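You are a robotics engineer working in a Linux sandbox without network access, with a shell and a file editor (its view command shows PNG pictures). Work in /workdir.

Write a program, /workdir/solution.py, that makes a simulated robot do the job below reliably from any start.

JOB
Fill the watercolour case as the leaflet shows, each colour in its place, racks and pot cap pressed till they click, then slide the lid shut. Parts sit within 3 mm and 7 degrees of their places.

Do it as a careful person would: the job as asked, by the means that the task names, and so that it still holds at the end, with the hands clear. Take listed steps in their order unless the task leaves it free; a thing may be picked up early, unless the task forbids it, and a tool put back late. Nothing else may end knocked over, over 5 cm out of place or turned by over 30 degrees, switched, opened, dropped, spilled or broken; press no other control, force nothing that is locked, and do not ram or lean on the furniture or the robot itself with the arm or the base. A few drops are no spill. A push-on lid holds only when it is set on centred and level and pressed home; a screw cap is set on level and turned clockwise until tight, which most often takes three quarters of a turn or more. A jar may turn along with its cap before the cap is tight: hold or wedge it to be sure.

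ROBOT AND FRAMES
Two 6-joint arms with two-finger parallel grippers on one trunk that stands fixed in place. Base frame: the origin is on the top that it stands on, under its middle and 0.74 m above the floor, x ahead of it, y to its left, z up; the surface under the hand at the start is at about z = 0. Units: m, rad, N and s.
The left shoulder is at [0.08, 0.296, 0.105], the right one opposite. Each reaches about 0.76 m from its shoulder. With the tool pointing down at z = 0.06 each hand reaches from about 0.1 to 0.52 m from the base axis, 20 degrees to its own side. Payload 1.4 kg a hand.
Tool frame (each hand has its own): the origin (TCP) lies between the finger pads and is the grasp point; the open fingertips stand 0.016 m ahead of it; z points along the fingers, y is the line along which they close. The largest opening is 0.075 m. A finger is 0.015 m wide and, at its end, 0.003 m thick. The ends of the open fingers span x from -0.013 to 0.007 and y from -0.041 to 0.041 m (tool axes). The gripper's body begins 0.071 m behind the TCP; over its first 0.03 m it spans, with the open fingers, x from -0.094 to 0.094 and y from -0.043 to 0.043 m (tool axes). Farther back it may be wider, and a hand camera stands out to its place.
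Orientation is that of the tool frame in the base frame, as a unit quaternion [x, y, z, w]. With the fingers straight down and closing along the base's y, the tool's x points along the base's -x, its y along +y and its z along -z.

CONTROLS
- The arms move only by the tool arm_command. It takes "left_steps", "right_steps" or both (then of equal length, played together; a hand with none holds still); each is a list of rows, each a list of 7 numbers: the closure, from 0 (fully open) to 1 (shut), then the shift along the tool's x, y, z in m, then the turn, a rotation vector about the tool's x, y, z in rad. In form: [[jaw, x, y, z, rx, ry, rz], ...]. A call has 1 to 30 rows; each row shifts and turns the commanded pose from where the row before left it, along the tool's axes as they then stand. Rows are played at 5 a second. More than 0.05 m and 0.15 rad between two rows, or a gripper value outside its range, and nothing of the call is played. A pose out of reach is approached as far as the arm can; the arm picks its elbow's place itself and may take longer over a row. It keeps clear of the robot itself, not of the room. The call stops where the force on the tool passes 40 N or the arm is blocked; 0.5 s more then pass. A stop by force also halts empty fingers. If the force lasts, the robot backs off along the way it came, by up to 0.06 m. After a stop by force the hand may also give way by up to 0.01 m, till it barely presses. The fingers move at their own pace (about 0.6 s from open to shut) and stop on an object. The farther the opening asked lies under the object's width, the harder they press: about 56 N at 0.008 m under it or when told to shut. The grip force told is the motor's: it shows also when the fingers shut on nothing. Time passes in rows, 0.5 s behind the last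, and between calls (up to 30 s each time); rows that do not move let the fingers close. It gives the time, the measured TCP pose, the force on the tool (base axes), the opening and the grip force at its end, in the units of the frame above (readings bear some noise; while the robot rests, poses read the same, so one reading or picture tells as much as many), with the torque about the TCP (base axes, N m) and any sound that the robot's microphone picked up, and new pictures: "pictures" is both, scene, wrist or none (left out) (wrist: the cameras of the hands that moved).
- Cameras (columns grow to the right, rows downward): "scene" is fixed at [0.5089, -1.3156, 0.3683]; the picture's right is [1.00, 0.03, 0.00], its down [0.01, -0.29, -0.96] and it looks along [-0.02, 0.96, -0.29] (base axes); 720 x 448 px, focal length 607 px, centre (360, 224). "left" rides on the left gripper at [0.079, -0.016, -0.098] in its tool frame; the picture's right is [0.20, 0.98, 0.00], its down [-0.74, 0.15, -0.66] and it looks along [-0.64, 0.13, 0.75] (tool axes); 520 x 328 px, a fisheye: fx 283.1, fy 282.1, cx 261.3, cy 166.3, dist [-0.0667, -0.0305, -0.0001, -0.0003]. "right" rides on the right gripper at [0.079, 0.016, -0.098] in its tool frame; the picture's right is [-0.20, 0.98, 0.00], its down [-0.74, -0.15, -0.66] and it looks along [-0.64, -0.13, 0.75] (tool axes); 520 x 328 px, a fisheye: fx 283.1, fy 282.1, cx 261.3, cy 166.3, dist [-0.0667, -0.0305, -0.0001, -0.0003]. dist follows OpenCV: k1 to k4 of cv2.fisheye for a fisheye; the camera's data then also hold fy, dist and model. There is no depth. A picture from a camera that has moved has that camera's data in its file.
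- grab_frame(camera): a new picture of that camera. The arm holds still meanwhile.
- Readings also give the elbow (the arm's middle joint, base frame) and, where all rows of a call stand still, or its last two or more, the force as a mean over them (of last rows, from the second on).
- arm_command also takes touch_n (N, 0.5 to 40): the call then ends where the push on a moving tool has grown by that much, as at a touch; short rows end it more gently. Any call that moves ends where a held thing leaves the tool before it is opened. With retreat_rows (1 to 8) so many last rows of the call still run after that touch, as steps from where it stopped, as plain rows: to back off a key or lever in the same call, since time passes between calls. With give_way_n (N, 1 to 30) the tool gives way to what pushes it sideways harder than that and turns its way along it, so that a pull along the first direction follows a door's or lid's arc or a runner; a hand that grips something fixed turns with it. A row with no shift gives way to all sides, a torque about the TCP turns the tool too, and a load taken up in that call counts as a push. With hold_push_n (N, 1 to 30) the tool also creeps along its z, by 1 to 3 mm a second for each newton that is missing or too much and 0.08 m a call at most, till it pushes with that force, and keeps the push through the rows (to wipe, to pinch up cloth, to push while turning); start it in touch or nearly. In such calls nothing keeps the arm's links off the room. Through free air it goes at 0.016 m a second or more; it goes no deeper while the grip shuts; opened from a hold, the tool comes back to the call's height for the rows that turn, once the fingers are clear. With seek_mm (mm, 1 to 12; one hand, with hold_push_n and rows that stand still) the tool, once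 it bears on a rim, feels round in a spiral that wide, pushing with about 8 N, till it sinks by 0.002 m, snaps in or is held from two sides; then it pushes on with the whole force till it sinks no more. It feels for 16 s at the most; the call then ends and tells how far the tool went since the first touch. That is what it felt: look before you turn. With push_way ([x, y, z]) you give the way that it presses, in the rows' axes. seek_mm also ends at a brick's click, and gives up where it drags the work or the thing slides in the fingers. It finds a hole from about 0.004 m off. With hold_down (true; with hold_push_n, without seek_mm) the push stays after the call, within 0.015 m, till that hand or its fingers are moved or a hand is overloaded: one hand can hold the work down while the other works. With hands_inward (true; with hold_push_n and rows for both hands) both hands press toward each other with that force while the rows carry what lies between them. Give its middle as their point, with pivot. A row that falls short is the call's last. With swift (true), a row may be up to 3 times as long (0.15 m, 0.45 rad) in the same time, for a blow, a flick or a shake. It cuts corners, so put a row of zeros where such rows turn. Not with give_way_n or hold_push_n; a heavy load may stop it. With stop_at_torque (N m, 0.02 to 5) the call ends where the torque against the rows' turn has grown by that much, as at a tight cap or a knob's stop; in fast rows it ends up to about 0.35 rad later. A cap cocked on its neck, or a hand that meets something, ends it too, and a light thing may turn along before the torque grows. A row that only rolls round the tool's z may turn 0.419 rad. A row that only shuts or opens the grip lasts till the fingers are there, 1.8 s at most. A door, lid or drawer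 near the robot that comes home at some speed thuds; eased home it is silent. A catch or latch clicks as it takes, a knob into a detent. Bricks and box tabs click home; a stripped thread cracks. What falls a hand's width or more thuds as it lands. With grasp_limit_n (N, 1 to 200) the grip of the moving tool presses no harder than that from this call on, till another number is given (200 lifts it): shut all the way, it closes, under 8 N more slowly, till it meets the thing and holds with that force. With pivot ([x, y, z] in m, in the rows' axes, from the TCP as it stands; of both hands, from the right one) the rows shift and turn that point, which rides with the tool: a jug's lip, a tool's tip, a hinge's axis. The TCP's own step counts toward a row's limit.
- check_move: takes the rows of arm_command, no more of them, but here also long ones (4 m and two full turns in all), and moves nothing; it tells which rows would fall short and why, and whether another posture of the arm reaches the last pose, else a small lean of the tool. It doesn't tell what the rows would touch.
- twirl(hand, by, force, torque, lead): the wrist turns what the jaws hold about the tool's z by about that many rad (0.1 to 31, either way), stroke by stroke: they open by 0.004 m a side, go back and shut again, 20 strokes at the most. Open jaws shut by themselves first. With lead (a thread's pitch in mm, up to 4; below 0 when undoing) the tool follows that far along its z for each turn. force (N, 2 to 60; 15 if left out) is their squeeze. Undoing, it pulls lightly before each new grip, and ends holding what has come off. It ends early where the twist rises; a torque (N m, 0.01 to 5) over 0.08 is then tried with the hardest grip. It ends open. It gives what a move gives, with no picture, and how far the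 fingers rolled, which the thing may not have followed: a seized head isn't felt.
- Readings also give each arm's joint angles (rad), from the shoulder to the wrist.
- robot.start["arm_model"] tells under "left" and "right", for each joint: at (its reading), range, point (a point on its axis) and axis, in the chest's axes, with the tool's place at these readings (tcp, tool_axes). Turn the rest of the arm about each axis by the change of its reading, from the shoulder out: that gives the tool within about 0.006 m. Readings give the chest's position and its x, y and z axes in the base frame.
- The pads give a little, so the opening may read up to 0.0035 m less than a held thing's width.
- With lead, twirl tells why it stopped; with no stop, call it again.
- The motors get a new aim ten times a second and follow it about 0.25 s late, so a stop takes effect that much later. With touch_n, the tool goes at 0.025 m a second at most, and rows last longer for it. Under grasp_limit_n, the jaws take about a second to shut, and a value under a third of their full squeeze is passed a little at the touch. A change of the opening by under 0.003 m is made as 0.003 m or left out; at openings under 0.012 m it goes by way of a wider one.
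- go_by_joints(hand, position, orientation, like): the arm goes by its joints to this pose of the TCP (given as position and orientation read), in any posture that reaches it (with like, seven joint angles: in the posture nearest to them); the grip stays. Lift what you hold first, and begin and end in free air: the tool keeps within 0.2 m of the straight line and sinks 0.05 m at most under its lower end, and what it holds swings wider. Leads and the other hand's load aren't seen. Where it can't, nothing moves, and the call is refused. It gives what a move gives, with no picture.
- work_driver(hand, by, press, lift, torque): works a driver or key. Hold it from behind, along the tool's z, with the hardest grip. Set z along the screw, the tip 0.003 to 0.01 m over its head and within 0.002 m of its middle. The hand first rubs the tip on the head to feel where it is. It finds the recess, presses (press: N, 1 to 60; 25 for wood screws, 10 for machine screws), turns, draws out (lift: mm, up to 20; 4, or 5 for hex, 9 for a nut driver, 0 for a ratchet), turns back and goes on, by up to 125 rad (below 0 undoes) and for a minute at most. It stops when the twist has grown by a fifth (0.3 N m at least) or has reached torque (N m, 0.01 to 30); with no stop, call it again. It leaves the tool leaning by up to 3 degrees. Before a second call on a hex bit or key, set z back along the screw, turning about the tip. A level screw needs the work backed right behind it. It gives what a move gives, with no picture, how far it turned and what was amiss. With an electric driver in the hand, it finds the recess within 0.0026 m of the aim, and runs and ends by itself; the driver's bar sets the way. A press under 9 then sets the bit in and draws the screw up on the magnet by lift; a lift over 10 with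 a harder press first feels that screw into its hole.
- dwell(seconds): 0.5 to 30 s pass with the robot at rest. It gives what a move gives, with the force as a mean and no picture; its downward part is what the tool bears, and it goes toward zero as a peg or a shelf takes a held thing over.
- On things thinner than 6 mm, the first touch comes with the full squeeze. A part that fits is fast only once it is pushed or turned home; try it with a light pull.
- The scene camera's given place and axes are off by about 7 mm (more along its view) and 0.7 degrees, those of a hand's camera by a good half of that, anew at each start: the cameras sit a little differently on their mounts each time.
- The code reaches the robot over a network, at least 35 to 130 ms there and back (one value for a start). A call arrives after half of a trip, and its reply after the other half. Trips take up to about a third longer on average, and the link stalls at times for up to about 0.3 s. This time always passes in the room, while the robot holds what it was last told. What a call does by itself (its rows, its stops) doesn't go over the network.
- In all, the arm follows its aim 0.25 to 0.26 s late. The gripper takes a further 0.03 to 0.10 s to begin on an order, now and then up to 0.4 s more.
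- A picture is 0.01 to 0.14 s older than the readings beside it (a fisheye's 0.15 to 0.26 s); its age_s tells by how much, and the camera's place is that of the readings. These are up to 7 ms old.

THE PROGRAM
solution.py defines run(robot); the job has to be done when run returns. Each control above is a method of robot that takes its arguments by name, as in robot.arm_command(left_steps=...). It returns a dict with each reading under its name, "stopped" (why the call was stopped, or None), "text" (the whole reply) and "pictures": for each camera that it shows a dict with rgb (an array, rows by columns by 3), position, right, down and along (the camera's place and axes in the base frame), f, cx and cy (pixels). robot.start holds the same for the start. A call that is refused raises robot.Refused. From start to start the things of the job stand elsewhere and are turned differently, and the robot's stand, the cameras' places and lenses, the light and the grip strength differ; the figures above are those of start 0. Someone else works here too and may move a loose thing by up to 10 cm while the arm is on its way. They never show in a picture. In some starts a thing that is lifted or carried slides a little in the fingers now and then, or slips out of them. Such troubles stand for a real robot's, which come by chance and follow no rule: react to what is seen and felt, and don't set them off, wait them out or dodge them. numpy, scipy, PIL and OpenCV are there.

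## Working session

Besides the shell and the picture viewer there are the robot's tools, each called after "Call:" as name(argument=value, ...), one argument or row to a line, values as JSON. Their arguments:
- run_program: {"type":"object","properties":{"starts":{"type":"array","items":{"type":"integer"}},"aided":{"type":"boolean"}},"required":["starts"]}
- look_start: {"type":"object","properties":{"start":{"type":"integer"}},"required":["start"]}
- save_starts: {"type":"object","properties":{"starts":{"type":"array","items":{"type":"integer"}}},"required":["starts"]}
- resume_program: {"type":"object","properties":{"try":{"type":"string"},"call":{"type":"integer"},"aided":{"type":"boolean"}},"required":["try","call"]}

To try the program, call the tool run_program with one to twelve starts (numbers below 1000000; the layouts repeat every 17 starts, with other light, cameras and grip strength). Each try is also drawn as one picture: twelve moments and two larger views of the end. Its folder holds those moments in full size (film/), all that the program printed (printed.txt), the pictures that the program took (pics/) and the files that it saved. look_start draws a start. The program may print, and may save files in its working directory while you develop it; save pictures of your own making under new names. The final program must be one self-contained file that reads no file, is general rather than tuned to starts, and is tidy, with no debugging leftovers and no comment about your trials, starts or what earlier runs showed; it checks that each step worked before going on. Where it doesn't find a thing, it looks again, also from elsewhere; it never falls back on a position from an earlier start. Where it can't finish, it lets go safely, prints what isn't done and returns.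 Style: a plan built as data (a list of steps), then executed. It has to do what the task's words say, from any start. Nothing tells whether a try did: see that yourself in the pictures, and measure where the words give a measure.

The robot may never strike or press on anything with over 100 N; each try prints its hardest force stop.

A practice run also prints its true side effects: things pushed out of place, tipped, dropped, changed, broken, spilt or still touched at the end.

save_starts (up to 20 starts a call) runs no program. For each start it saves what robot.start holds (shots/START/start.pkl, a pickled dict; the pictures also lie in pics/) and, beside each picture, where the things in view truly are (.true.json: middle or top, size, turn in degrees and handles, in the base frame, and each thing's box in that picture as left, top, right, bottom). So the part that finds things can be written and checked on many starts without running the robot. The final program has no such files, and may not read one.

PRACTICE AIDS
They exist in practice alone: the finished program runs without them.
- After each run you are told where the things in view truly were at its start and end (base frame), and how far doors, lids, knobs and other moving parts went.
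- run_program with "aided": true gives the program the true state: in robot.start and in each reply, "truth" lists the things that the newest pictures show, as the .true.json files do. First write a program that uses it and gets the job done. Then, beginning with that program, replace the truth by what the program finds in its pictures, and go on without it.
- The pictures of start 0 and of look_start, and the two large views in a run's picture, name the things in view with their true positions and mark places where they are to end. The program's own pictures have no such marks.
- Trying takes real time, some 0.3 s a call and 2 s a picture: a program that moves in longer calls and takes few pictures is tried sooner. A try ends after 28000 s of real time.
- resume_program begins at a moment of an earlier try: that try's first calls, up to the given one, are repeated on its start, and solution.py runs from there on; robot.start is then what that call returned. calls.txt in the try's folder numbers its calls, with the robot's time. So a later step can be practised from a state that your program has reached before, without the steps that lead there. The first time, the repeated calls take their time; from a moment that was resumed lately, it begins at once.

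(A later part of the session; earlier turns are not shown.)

View /workdir/pics/a.png

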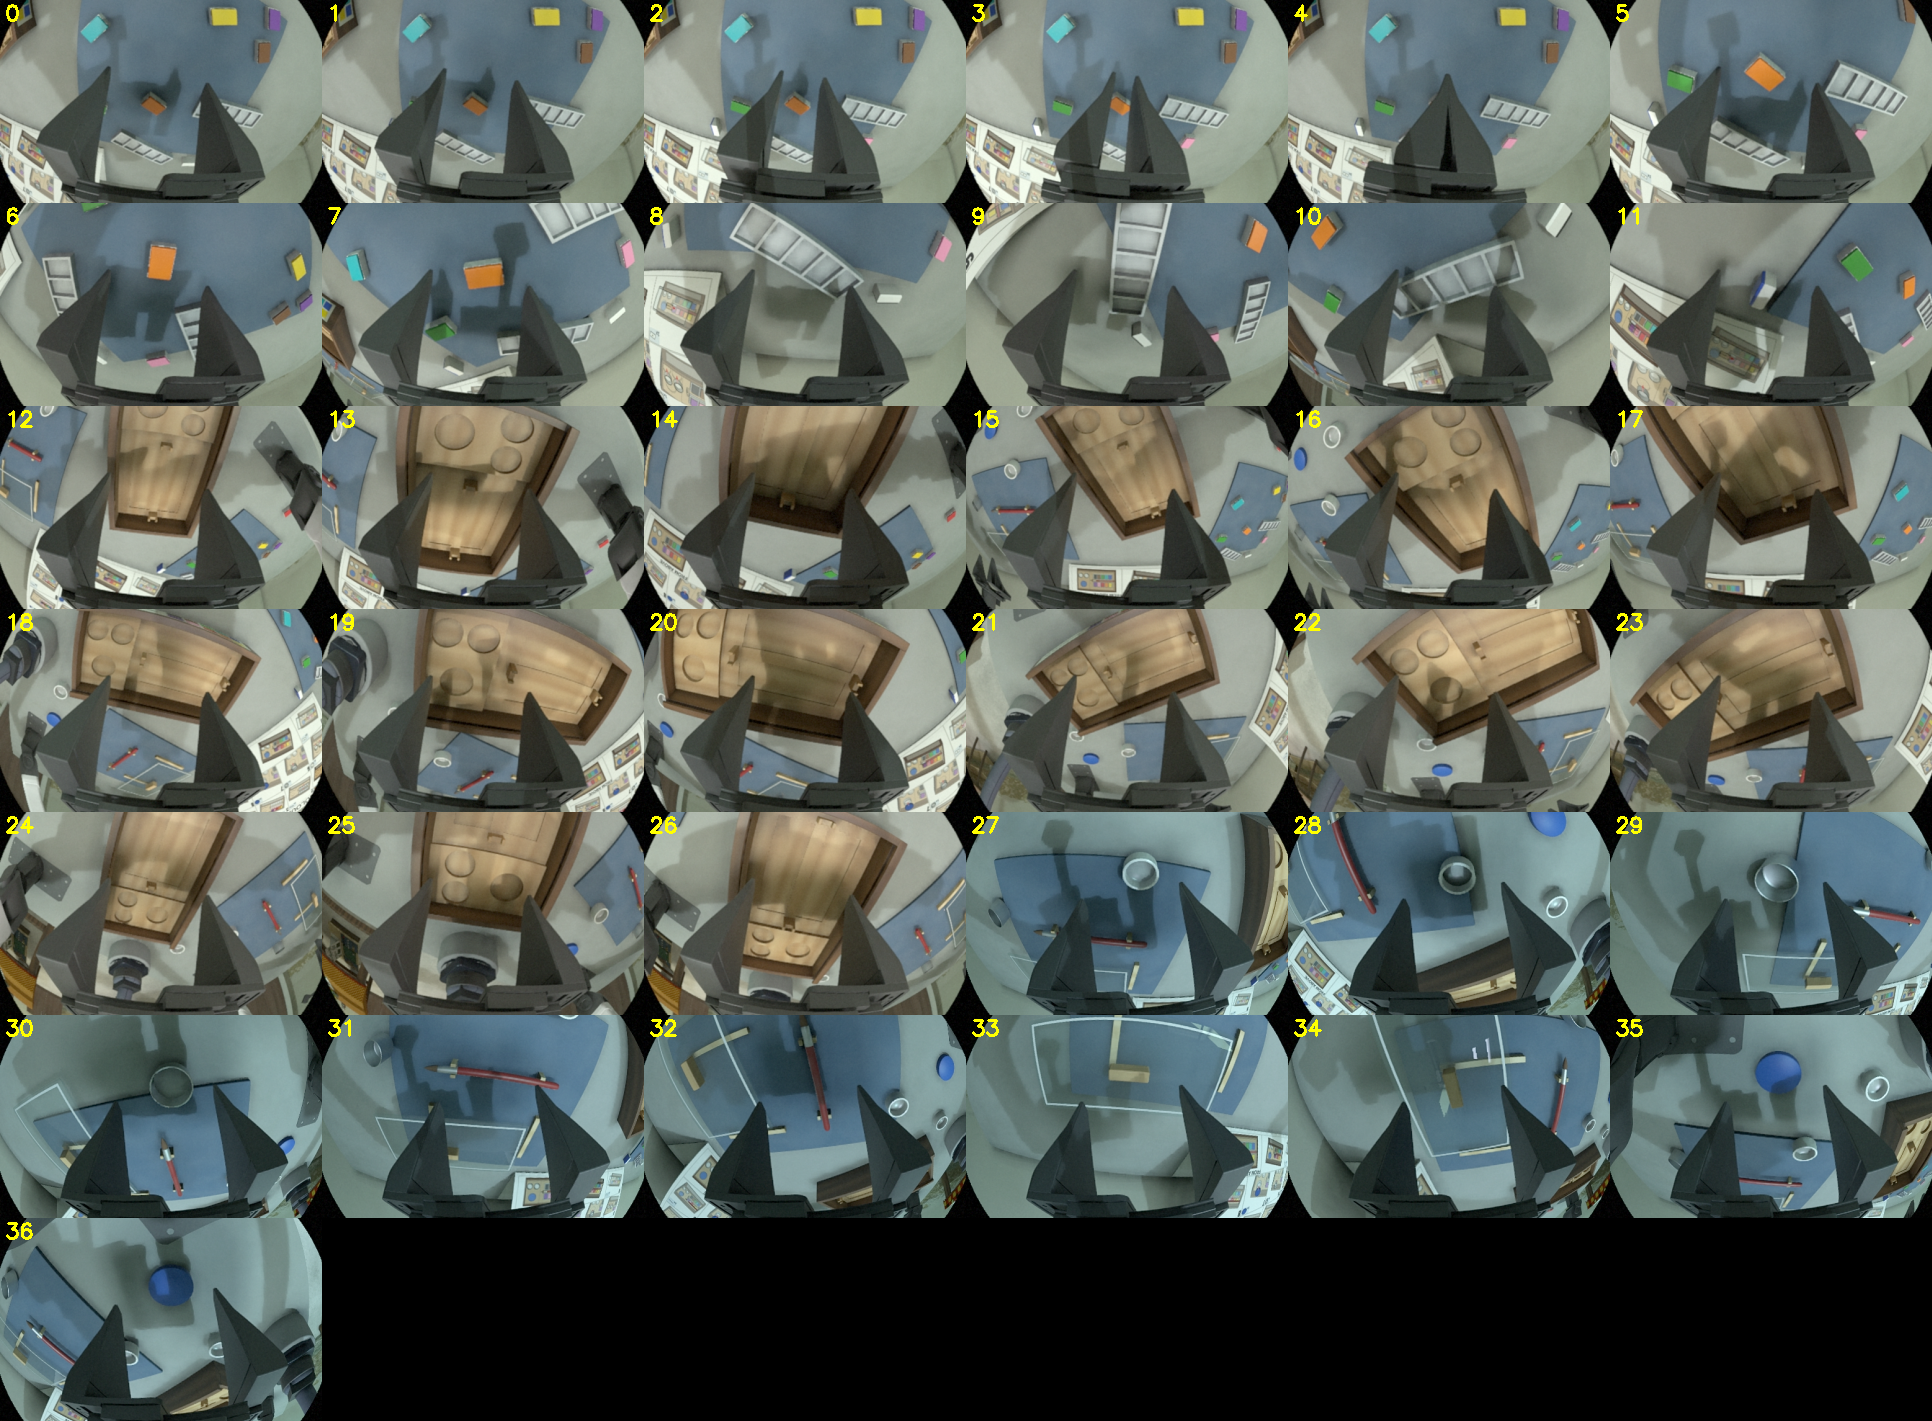

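```bash
cd /workdir && cat > t6.py <<'E'
from t3 import *
import t5,os
def close13():
    D,arms0,views0,truth,C=calibrated(13)
    arms,views=t5.close()
    for n in arms: arms[n].errors=arms0[n].errors
    for v in views: v.arm.locate(v);v.blocked=v.off_lens|v.cover([apply(v.tool,h) for h in finger_hulls(v.gap)],3)
    return views,views0,truth,C
def crop(v,T,wire,sc=6,half=45,draw=True):
    u,r=np.round(v.project(apply(T,np.array([0,0,.008])))).astype(int)
    im=canvas(v,sc)
    if draw: overlay(im,v,wire,T,sc)
    im=cv2.copyMakeBorder(im,*[half*sc]*4,0);return im[r*sc:(r+2*half)*sc,u*sc:(u+2*half)*sc]
def ground(v,u,r,z):
    from scipy.optimize import least_squares
    return np.r_[least_squares(lambda p:v.project(np.r_[p,z])-(u,r),v.tool[:2,3]).x,z]
if __name__=='__main__':
    views,views0,truth,C=close13()
    for t in truth: print(t['name'],t['centre'],t['yaw'],t['tilt'],t['size'],end='; ')
    ims=[]
    for i,u,r in ((6,260,95),(7,260,115),(11,193,137),(8,395,148),(27,282,100),(28,272,100),(29,270,110),(30,275,115),(35,272,93),(36,276,108),(31,195,88),(33,260,95)):
        ims.append(canvas(views[i],5)[(r-45)*5:(r+45)*5,(u-50)*5:(u+50)*5])
    sheet(ims,4)
E
python3 t6.py
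```

```text
[1.0746 1.     1.1139]
[1.3085 1.     1.0122]
watercolour case [0.206, 0.1, 0.026] -155.0 0 [0.256, 0.15, 0.051]; paint pan [0.243, 0.46, 0.013] 23.0 0 [0.02, 0.03, 0.014]; paint pan [0.385, 0.415, 0.013] -30.0 0 [0.02, 0.03, 0.014]; paint pan [0.125, 0.418, 0.007] 81.0 0 [0.02, 0.03, 0.014]; paint pan [0.446, 0.555, 0.013] 92.0 0 [0.02, 0.03, 0.014]; paint pan [0.214, 0.525, 0.013] 110.0 0 [0.02, 0.03, 0.014]; paint pan [0.48, 0.281, 0.01] -87.0 90 [0.02, 0.03, 0.014]; paint pan [0.29, 0.327, 0.013] -131.0 0 [0.02, 0.03, 0.014]; paint pan [0.409, 0.334, 0.013] 169.0 0 [0.02, 0.03, 0.014]; paint pan [0.264, 0.53, 0.013] 117.0 0 [0.02, 0.03, 0.014]; paint pan [0.531, 0.522, 0.01] 10.0 90 [0.02, 0.03, 0.014]; mixing well [0.099, -0.06, 0.009] 167.0 0 [0.032, 0.032, 0.017]; mixing well [0.207, -0.115, 0.015] -117.0 0 [0.032, 0.032, 0.017]; rinsing pot [0.284, -0.314, 0.015] 120.0 12 [0.038, 0.038, 0.024]; travel brush [0.307, -0.171, 0.018] -90.0 11 [0.157, 0.009, 0.009]; sliding lid [0.456, -0.224, 0.024] 93.0 0 [0.247, 0.137, 0.021]; 
```

View /workdir/pics/a.png

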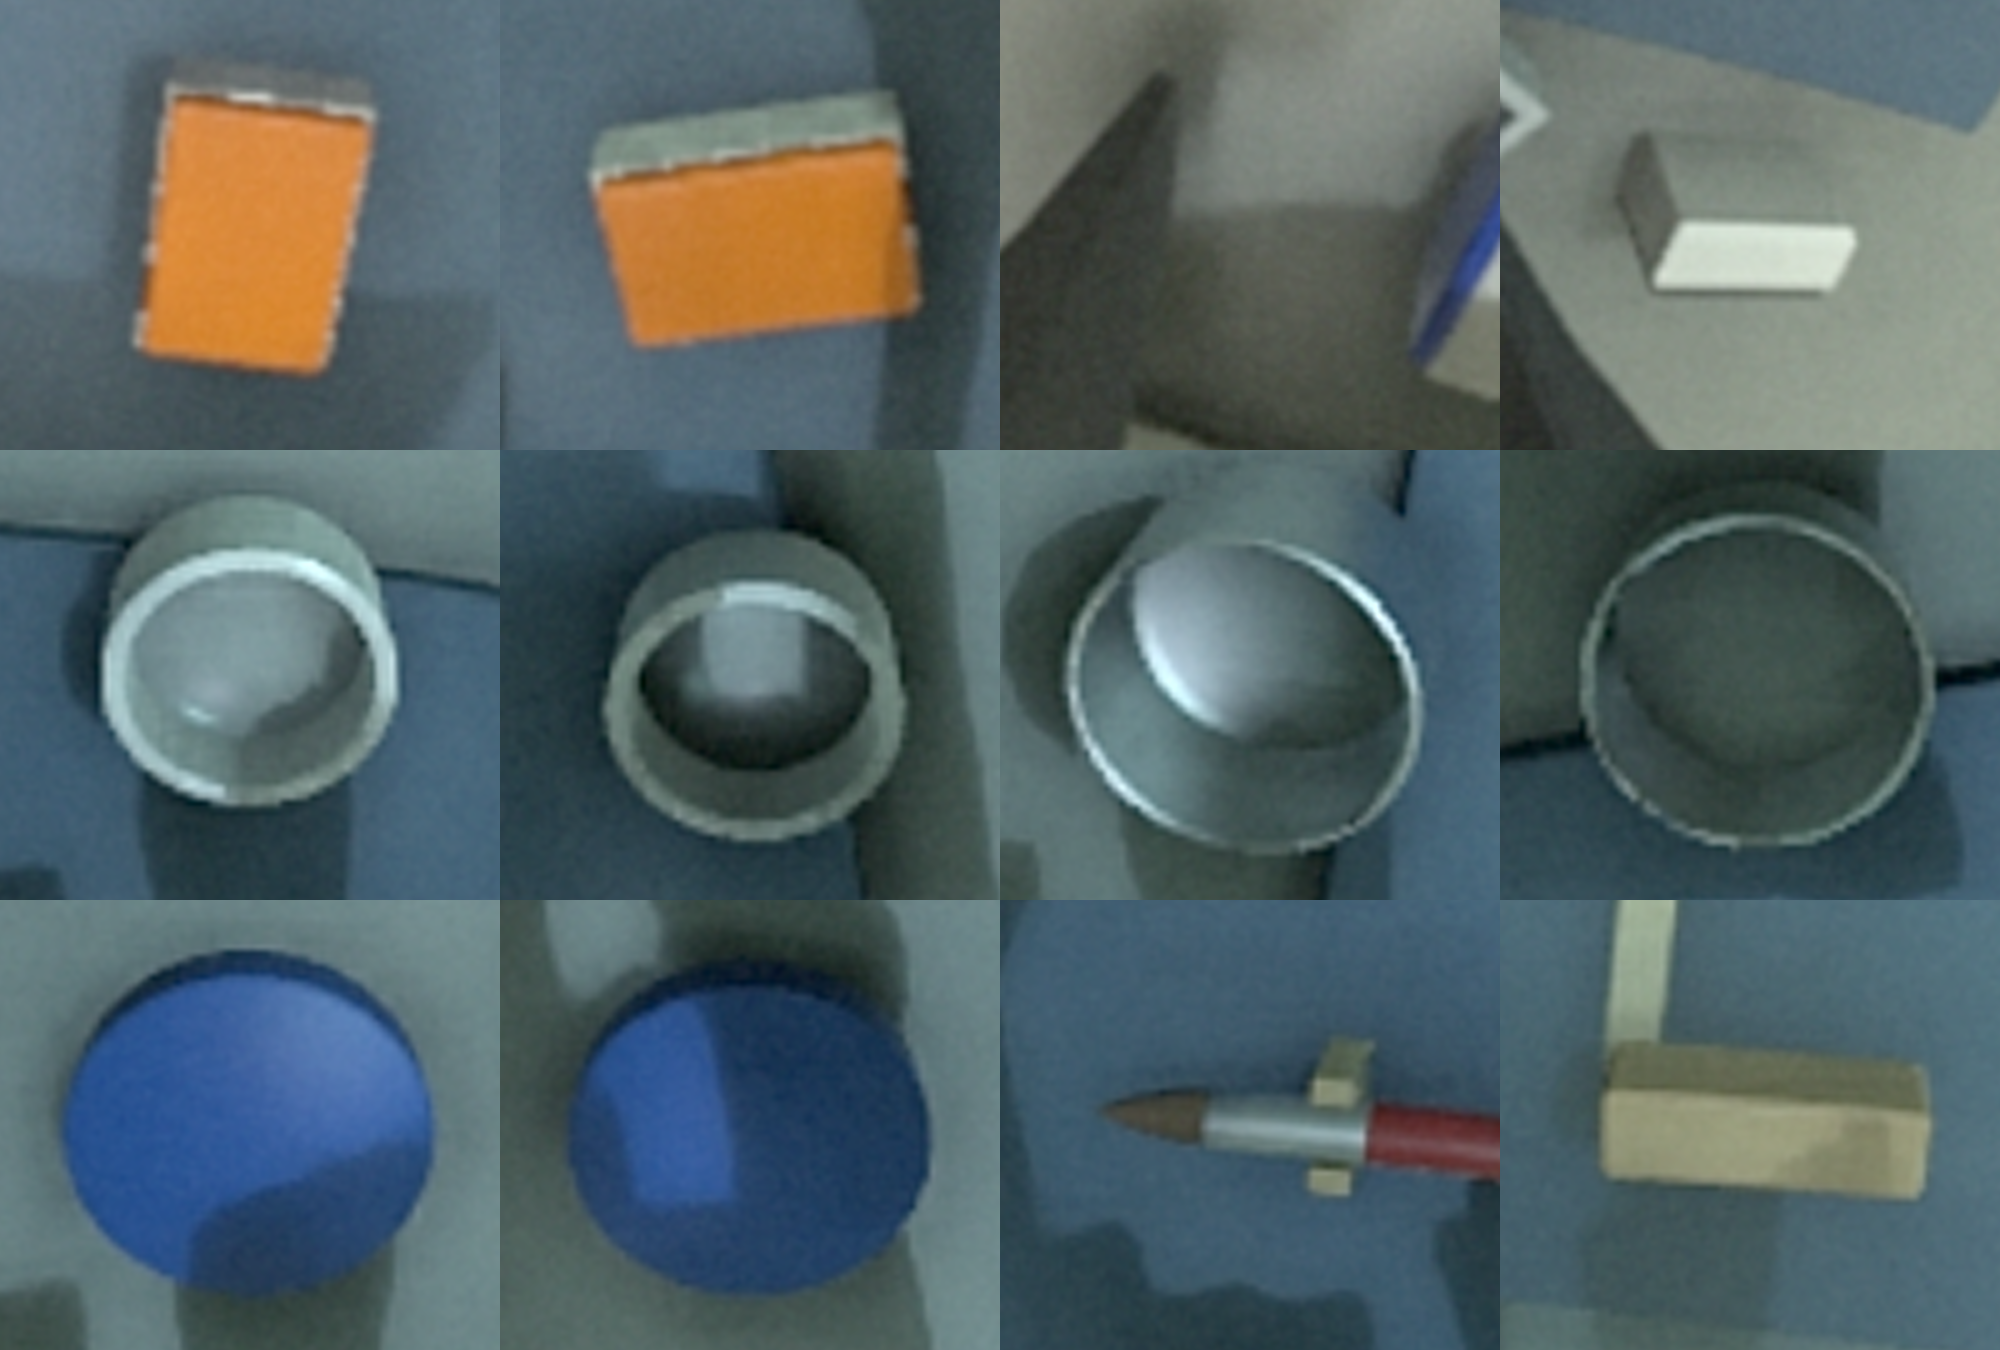

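```bash
cd /workdir && cat > t7.py <<'E'
from t3 import *
import t6
def tr(t,h):
    T=flat(*t['centre'][:2],t['yaw']*DEG,t['centre'][2]-h/2);return T
def paint_of(v,T,z=.014,a=(.006,.01)):
    x,y=combinations(np.linspace(-a[0],a[0],5),np.linspace(-a[1],a[1],5))
    return np.median(sample(v.tone,v.project(apply(T,np.c_[x,y,0*x+z]))),0)
def good(v,T,rad,far=.36):
    p=apply(T,np.array([[rad,0,.01],[-rad,0,.01],[0,rad,.01],[0,-rad,.01],[0,0,.01]]));d=v.eye-T[:3,3]
    return v.sees(v.project(p)).all() and norm(d)<far and d[2]/norm(d)>.65
import os
def alldata():
    if not os.path.exists('cal.pkl'):
        S={s:calibrated(s) for s in (0,3,8,9,10,13)};cl=t6.close13()[0]
        for s in S:
            for v in S[s][2]: v._tone=None
        pickle.dump((S,cl),open('cal.pkl','wb'))
    return pickle.load(open('cal.pkl','rb'))
if __name__=='__main__':
    S,cl=alldata()
    sets=[(S[s][2],S[s][3]) for s in S]+[(cl,S[13][3])]
    def groups(name,h,rad,wire,painted=False,flatz=None,sp=(.005,.005,.0007,.01,.01,.03),far=.36):
        G=[]
        for views,truth in sets:
            for t in truth:
                if t['name']==name and (t['tilt']==0 or 'brush' in name):
                    T=tr(t,h)
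                    for v in views:
                        if good(v,T,rad,far):
                            p=painted(v,T) if painted else None
                            f=fit(v,wire,T,sp,(12,8,5,3),p)
                            if f.score>.4: G.append(dict(T0=T,T=f.T,spread=sp,items=[(v,None,p,None)]))
        return G
    G=groups('paint pan',.014,.02,pan_wire,paint_of,far=.3)
    bundle(G,lambda P,_:(lambda e,u:loop(rectangle(P['a'],P['b'],14),PAINTED,2.21)),dict(a=9.3,b=14.3),['a','b'],(3,2,2,2),start=1)
    G=groups('mixing well',.017,.02,well_wire)
    bundle(G,lambda P,_:(lambda e,u:np.vstack([ring(P['o'],17,BRIGHT),ring(P['i'],17,BRIGHT)*(1,1,1,-1,-1,-1,1),round_side(P['f'],17.1,e)])),dict(o=16,i=13.3,f=16),['o','i','f'],(3,2,2,2),start=1)
    G=groups('rinsing pot',.024,.022,pot_wire)
    bundle(G,lambda P,_:(lambda e,u:np.vstack([ring(P['o'],24,LINE),round_side(P['f'],24,e)])),dict(o=18.5,f=19),['o','f'],(3,2,2,2),start=1)
    print({(t['name'],tuple(t['size'])) for v,T in sets for t in T})
    G=groups('pot cap',.01,.022,cap_wire,lambda v,T:paint_of(v,T,.01))
    if G: bundle(G,lambda P,_:(lambda e,u:np.vstack([ring(P['o'],10,PAINTED),round_side(P['f'],10,e)])),dict(o=20.7,f=20.7),['o','f'],(3,2,2,2),start=1)
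    G=groups('pan rack',.01,.03,rack_wire)
    def mk(P,_):
        return lambda e,u:np.vstack([loop(rectangle(P['a'],P['b'],10),BRIGHT,3.01)]+[loop(rectangle(P['c'],P['d'],10,P['p']*i)[::-1],BRIGHT,3.51) for i in range(-2,3)])
    bundle(G,mk,dict(a=61.5,b=18.5,c=10.6,d=15.6,p=24),list('abcdp'),(3,2,2,2),start=1)
    def mk(P,_):
        return lambda e,u:np.vstack([loop(rectangle(P['a'],P['b'],P['z']),LINE,4.01),loop(rectangle(P['c'],P['d'],21,P['x']),ANY,2.01)])
    P=dict(a=121,b=66,z=3,c=22,d=6,x=0)
    G=groups('sliding lid',.021,.03,mk(P,0),far=.4)
    P=bundle(G,mk,P,list(P),(8,6,4,3,2,2),start=1)
    ims=[overlay(canvas(g['items'][0][0],2),g['items'][0][0],mk(P,0),g['T'],2)[:450] for g in G[-2:]]
    G=groups('travel brush',.009,.05,brush_wire,lambda v,T:paint_of(v,T,.0045,(.02,.001)),far=.3,sp=(.005,.005,.005,.001,.01,.03))
    ims+=[overlay(canvas(g['items'][0][0],2),g['items'][0][0],brush_wire,g['T'],2)[:450] for g in G[-2:]]
    sheet(ims,2)
E
python3 t7.py
```

```text
[1.0746 1.     1.1139]
[1.3085 1.     1.0122]
rms px 0.39 score 0.79 n 55 a=9.61(0.02) b=14.59(0.02)
rms px 0.32 score 0.88 n 51 o=16.61(0.02) i=13.45(0.02) f=15.97(0.02)
rms px 0.39 score 0.58 n 11 o=18.87(0.06) f=18.84(0.05)
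{('rinsing pot', (0.038, 0.038, 0.024)), ('watercolour case', (0.256, 0.15, 0.051)), ('pan rack', (0.123, 0.037, 0.01)), ('mixing well', (0.032, 0.032, 0.017)), ('paint pan', (0.02, 0.03, 0.014)), ('sliding lid', (0.247, 0.137, 0.021)), ('travel brush', (0.157, 0.009, 0.009))}
rms px 0.20 score 0.89 n 4 a=63.17(0.14) b=19.41(0.07) c=10.52(0.04) d=15.27(0.07) p=24.40(0.05)
rms px 0.20 score 0.93 n 17 a=118.50(0.10) b=61.63(0.06) z=4.41(0.06) c=22.05(0.04) d=7.01(0.02) x=-0.02(0.08)
```

View /workdir/pics/a.png

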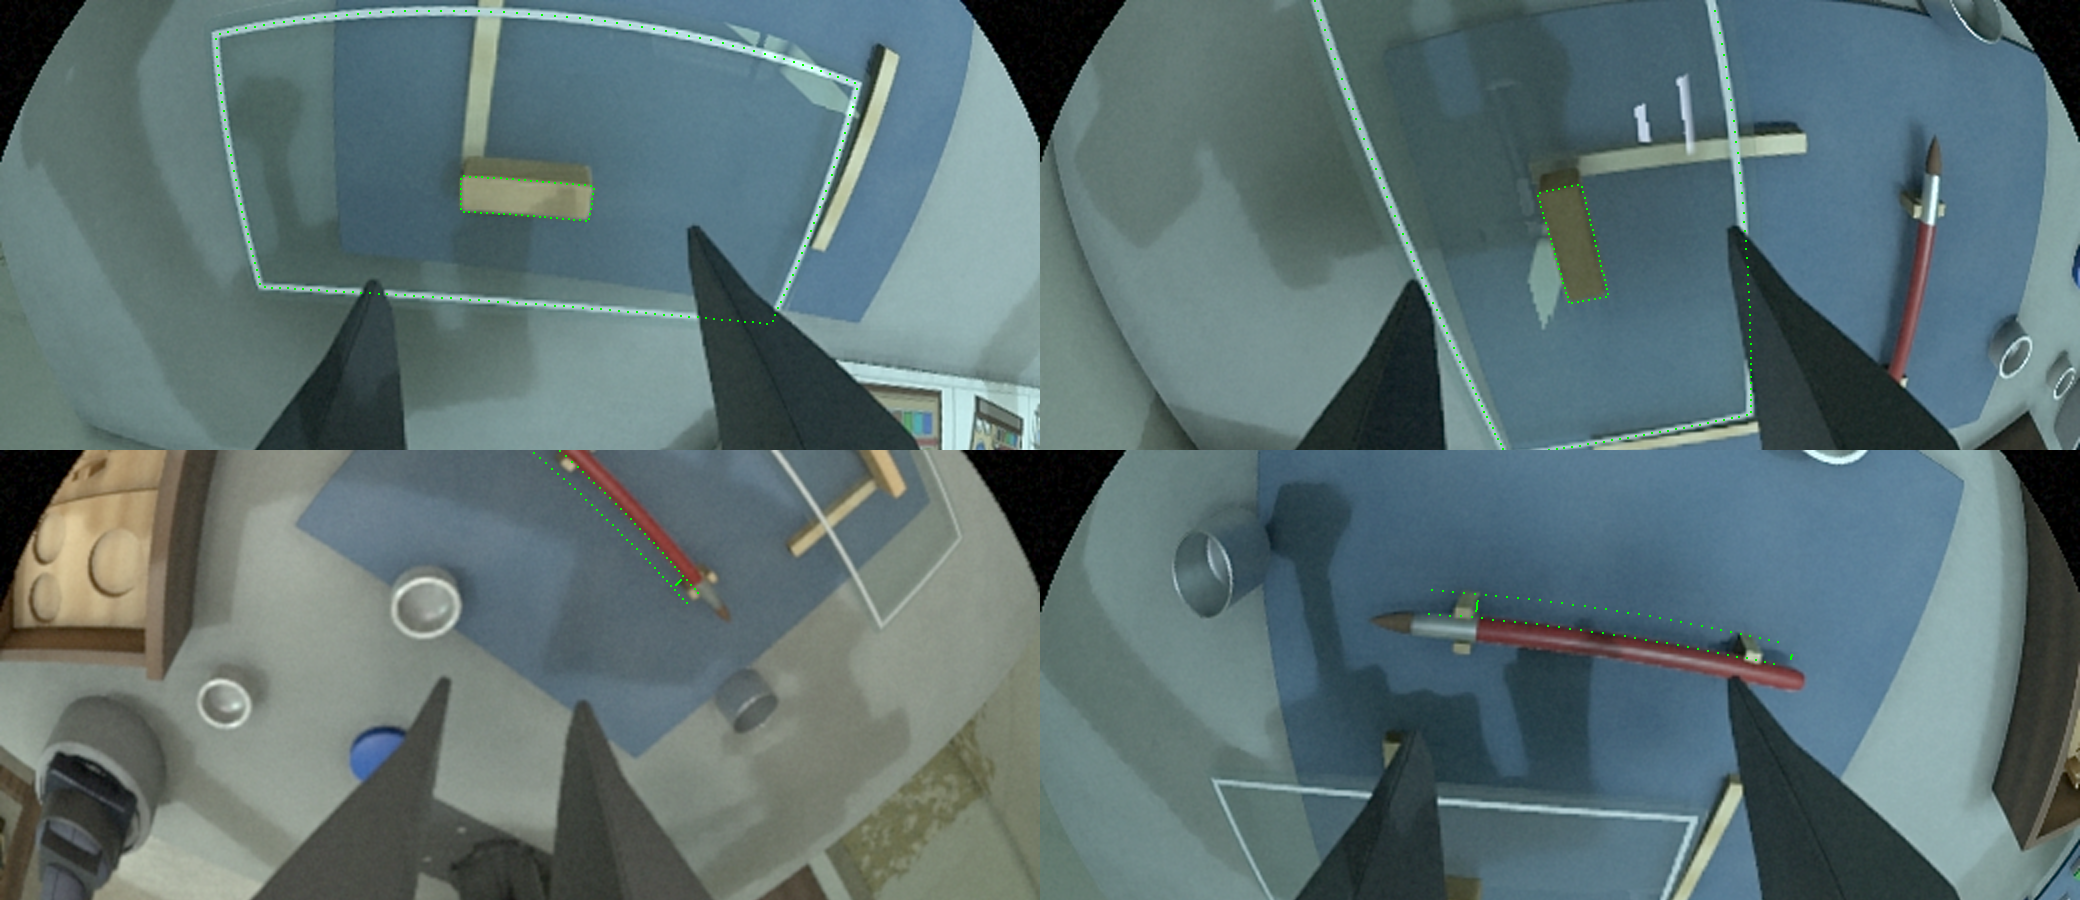

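```bash
cd /workdir && python3 - <<'E'
s=open('src/b_vision.py').read()
s=s.replace("PAINT = (10, 15, 11.5), (9.3, 14.3, 14)","PAINT = (10, 15, 11.5), (9.5, 14.5, 14)")
s=s.replace("WELL, POT, CAP = (16, 13.3, 17), (19, 18, 24), (20.7, 10)","WELL, POT, CAP = (16.3, 13.6, 17), (19, 18.4, 24), (20.7, 10)")
s=s.replace("LID, LID_LINE, HANDLE = (123.5, 68.5, 3), (116, 60), (22, 6, 21)","LID, LID_LINE, HANDLE = (123.5, 68.5, 4.4), (118.5, 61.6), (22, 7, 21)")
s=s.replace("round_side(WELL[0], WELL[2], eye)","round_side(16, WELL[2], eye)")
open('src/b_vision.py','w').write(s)
s=open('src/c_scene.py').read()
open('src/c_scene.py','w').write(s)
E
cat > src/f_parts.py <<'E'


# ---------------------------------------------------------------- the parts and how to find them

@dataclass(eq=False)
class Kind:
    name: str
    count: int
    wire: object
    low: tuple                  # its box, in mm
    high: tuple
    period: float               # the turn that leaves it the same; 0 if it is round
    patch: tuple = None         # where its paint shows, in mm: half length, half width, height

    @property
    def middle(self):
        return MM * (np.array(self.low) + self.high) / 2

    @property
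    def corners(self):
        return MM * box_corners(self.low, self.high)


def upright(x, y, z):
    return (-x, -y, 0), (x, y, z)


PAN_KIND = Kind("pan", 10, pan_wire, *upright(10, 15, 14), np.pi, (6, 10, 14))
RACK_KIND = Kind("rack", 2, rack_wire, *upright(61.5, 18.5, 10), np.pi)
WELL_KIND = Kind("well", 2, well_wire, *upright(16, 16, 17), 0)
POT_KIND = Kind("pot", 1, pot_wire, *upright(19, 19, 24), 0)
CAP_KIND = Kind("cap", 1, cap_wire, *upright(20.7, 20.7, 10), 0, (11, 11, 10))
BRUSH_KIND = Kind("brush", 1, brush_wire, (-78.5, -4.5, -4.5), (78.5, 4.5, 4.5), 2 * np.pi, (35, 1, 4))
LID_KIND = Kind("lid", 1, lid_wire, *upright(123.5, 68.5, 21), np.pi)
KINDS = (LID_KIND, RACK_KIND, BRUSH_KIND, CAP_KIND, WELL_KIND, POT_KIND, PAN_KIND)


@dataclass(eq=False)
class Part:
    kind: Kind
    T: np.ndarray
    score: float = 0.0
    paint: np.ndarray = None    # its tone, where the table's is one
    colour: str = None

    @property
    def middle(self):
        return apply(self.T, self.kind.middle)


def paint_at(view, kind, T, blocked=None):
    """The tone of a part's paint if it lies at T, or None where that doesn't show."""
    if kind.patch is None or apply(inv(T), view.eye)[2] < MM * kind.patch[2] + 0.2 * norm(view.eye - T[:3, 3]):
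        return None
    x, y = combinations(np.linspace(-1, 1, 5), np.linspace(-1, 1, 5))
    pixels = view.project(apply(T, MM * np.c_[x, y, 1 + 0 * x] * kind.patch))
    shown = view.sees(pixels, blocked)
    return np.median(sample(view.tone, pixels[shown]), 0) if shown.sum() > 5 else None


def worth(view, points):
    """From 0 to 1, how good a look a view has at points."""
    rays = view.eye - points
    return view.sees(view.project(points)) * ramp(norm(rays), 0.6, 0.25) * ramp(unit(rays)[..., 2], 0.4, 0.95) ** 2


class Mosaic:
    """Several views merged into a plan of the edges that lie at a height over the ground."""
    STEP, WAYS = 0.0015, 12

    def __init__(self, views, ground, low, high, height):
        self.low = np.array(low)
        x, y = np.meshgrid(*(np.arange(a, b, self.STEP) for a, b in zip(low, high)))
        self.points = np.dstack([x, y, ground(np.dstack([x, y]), 0.01) + height])
        edges, self.seen = np.zeros(x.shape + (2,), np.float32), np.zeros(x.shape, np.float32)
        for view in views:
            rows, columns = np.nonzero(worth(view, self.points[::8, ::8]) > 0.01)
            if len(rows) == 0:
                continue
            window = tuple(slice(max(0, 8 * i.min() - 8), 8 * i.max() + 8) for i in (rows, columns))
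            weight = cv2.erode(np.float32(worth(view, self.points[window])), np.ones((3, 3)))
            plan = sample(view.tone, view.project(self.points[window]))
            gx, gy = (cv2.Sobel(plan, cv2.CV_32F, *order, scale=1 / 8) for order in ((1, 0), (0, 1)))
            tensor = np.dstack([(gx * gx - gy * gy).mean(2), 2 * (gx * gy).mean(2), (gx * gx + gy * gy).mean(2)])
            tensor = cv2.GaussianBlur(tensor, (0, 0), 0.9)
            edges[window] += tensor[..., :2] * (weight / (tensor[..., 2] + 0.16 ** 2))[..., None]
            self.seen[window] += weight
        edges /= self.seen[..., None] + 0.01
        angles = 2 * np.pi * np.arange(self.WAYS) / self.WAYS
        self.maps = [np.pad(edges @ np.float32([-np.cos(a), -np.sin(a)]), 100) for a in angles]

    def peaks(self, wire, period, count):
        """The best level poses of a wire seen from above, each as a score and a pose at the plan's height."""
        wire = wire[np.linspace(0, len(wire) - 1, min(len(wire), 56)).astype(int)]
        height, width = self.seen.shape
        best, turn = np.full((height, width), -1, np.float32), np.zeros((height, width))
        for yaw in np.arange(0, period + 1e-6, np.clip(0.003 / norm(wire[:, :2]).max(), 0.035, 0.17)):
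            spots = np.round(apply(rot_z(yaw), wire[:, :3]) / self.STEP).astype(int) + 100
            ways = np.round((np.arctan2(wire[:, 4], wire[:, 3]) + yaw) * self.WAYS / np.pi).astype(int) % self.WAYS
            total = np.zeros((height, width), np.float32)
            for (u, v, _), way in zip(spots, ways):
                total += self.maps[way][v:v + height, u:u + width]
            turn[total > best] = yaw
            np.maximum(best, total, out=best)
        best /= len(wire)
        rows, columns = np.nonzero((best == cv2.dilate(best, np.ones((9, 9)))) & (best > 0.17))
        found = sorted(zip(best[rows, columns], rows, columns), reverse=True)[:count]
        return [(score, pose(self.points[r, c]) @ rot_z(turn[r, c])) for score, r, c in found]
E
./build.sh; cat > t8.py <<'E'
from t7 import *
S,cl=alldata();ims=[]
for s in map(int,sys.argv[1:]):
    D,arms,views,truth,C=S[s]
    def ground(p,soft):
        return MM*6*np.max([ramp(box_distance(apply(inv(L.T),np.concatenate([p,0*p[...,:1]],-1).reshape(-1,3))[:,:2],-MM*np.array(BOARD_SIZE),MM*np.array(BOARD_SIZE)),soft,-soft).reshape(p.shape[:-1]) for L in C.landmarks[:2]],0)
    c=apply(D['bench'],rectangle(.3,.52,0,-.24))[:,:2]
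    t=time.time();M={h:Mosaic(views,ground,c.min(0),c.max(0),h*MM) for h in(11,15.5,22)};print('mosaic',time.time()-t)
    im=cv2.cvtColor(np.uint8(np.clip(np.max(M[15.5].maps,0)[100:-100,100:-100]*255,0,255)),cv2.COLOR_GRAY2BGR)
    for k,h,col in zip(KINDS,(11,11,11,11,15.5,22,15.5),((255,255,0),(0,255,0),(0,0,255),(255,0,0),(255,0,255),(0,160,255),(0,255,255))):
        t=time.time();w=k.wire(np.array([0,0,9.]),UP);w=w[w[:,2]>w[:,2].max()-(.02 if k.name in('lid','brush') else .003)]
        pk=M[h].peaks(w,k.period,k.count+(14 if k.name=='pan' else 3))
        print(k.name,round(time.time()-t,2),np.array([p[0] for p in pk]).round(2))
        for sc,T in pk[:k.count+(14 if k.name=='pan' else 0)]:
            for u,r in np.round((apply(T,w[:,:3])[:,:2]-M[h].low)/.0015).astype(int): im[r%im.shape[0],u%im.shape[1]]=col
    ims.append(im[::-1])
sheet(ims,3)
E
python3 t8.py 0 13 9
```

```text
mosaic 2.3910906314849854
lid 0.59 [0.74 0.49 0.43 0.42]
rack 0.42 [0.78 0.68 0.59 0.58 0.54]
brush 1.04 [0.72 0.69 0.68 0.67]
cap 0.01 [0.83 0.73 0.6  0.6 ]
well 0.01 [0.88 0.61 0.61 0.6  0.6 ]
pot 0.01 [0.83 0.64 0.6  0.56]
pan 0.11 [0.77 0.74 0.73 0.7  0.69 0.67 0.67 0.66 0.66 0.65 0.65 0.65 0.63 0.61 0.6  0.6  0.6  0.6  0.57 0.53 0.53 0.52 0.46 0.45]
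mosaic 1.7204914093017578
lid 0.32 [0.66 0.42 0.41 0.4 ]
rack 0.28 [0.8  0.75 0.64 0.62 0.6 ]
brush 0.65 [0.7  0.7  0.68 0.66]
cap 0.01 [0.81 0.65 0.62 0.6 ]
well 0.01 [0.85 0.8  0.59 0.55 0.51]
pot 0.01 [0.79 0.79 0.63 0.63]
pan 0.07 [0.75 0.75 0.74 0.71 0.69 0.68 0.68 0.67 0.66 0.66 0.66 0.65 0.65 0.61 0.59 0.59 0.56 0.53 0.52 0.52 0.46 0.44 0.44 0.43]
mosaic 1.970186471939087
lid 0.36 [0.73 0.41 0.4  0.4 ]
rack 0.26 [0.71 0.69 0.59 0.59 0.57]
brush 0.63 [0.71 0.67 0.66 0.66]
cap 0.01 [0.79 0.72 0.64 0.58]
well 0.01 [0.88 0.74 0.64 0.63 0.55]
pot 0.01 [0.83 0.75 0.61 0.57]
pan 0.06 [0.75 0.72 0.7  0.7  0.67 0.65 0.64 0.64 0.62 0.62 0.61 0.61 0.61 0.6  0.57 0.57 0.56 0.55 0.47 0.46 0.44 0.44 0.43 0.42]
```

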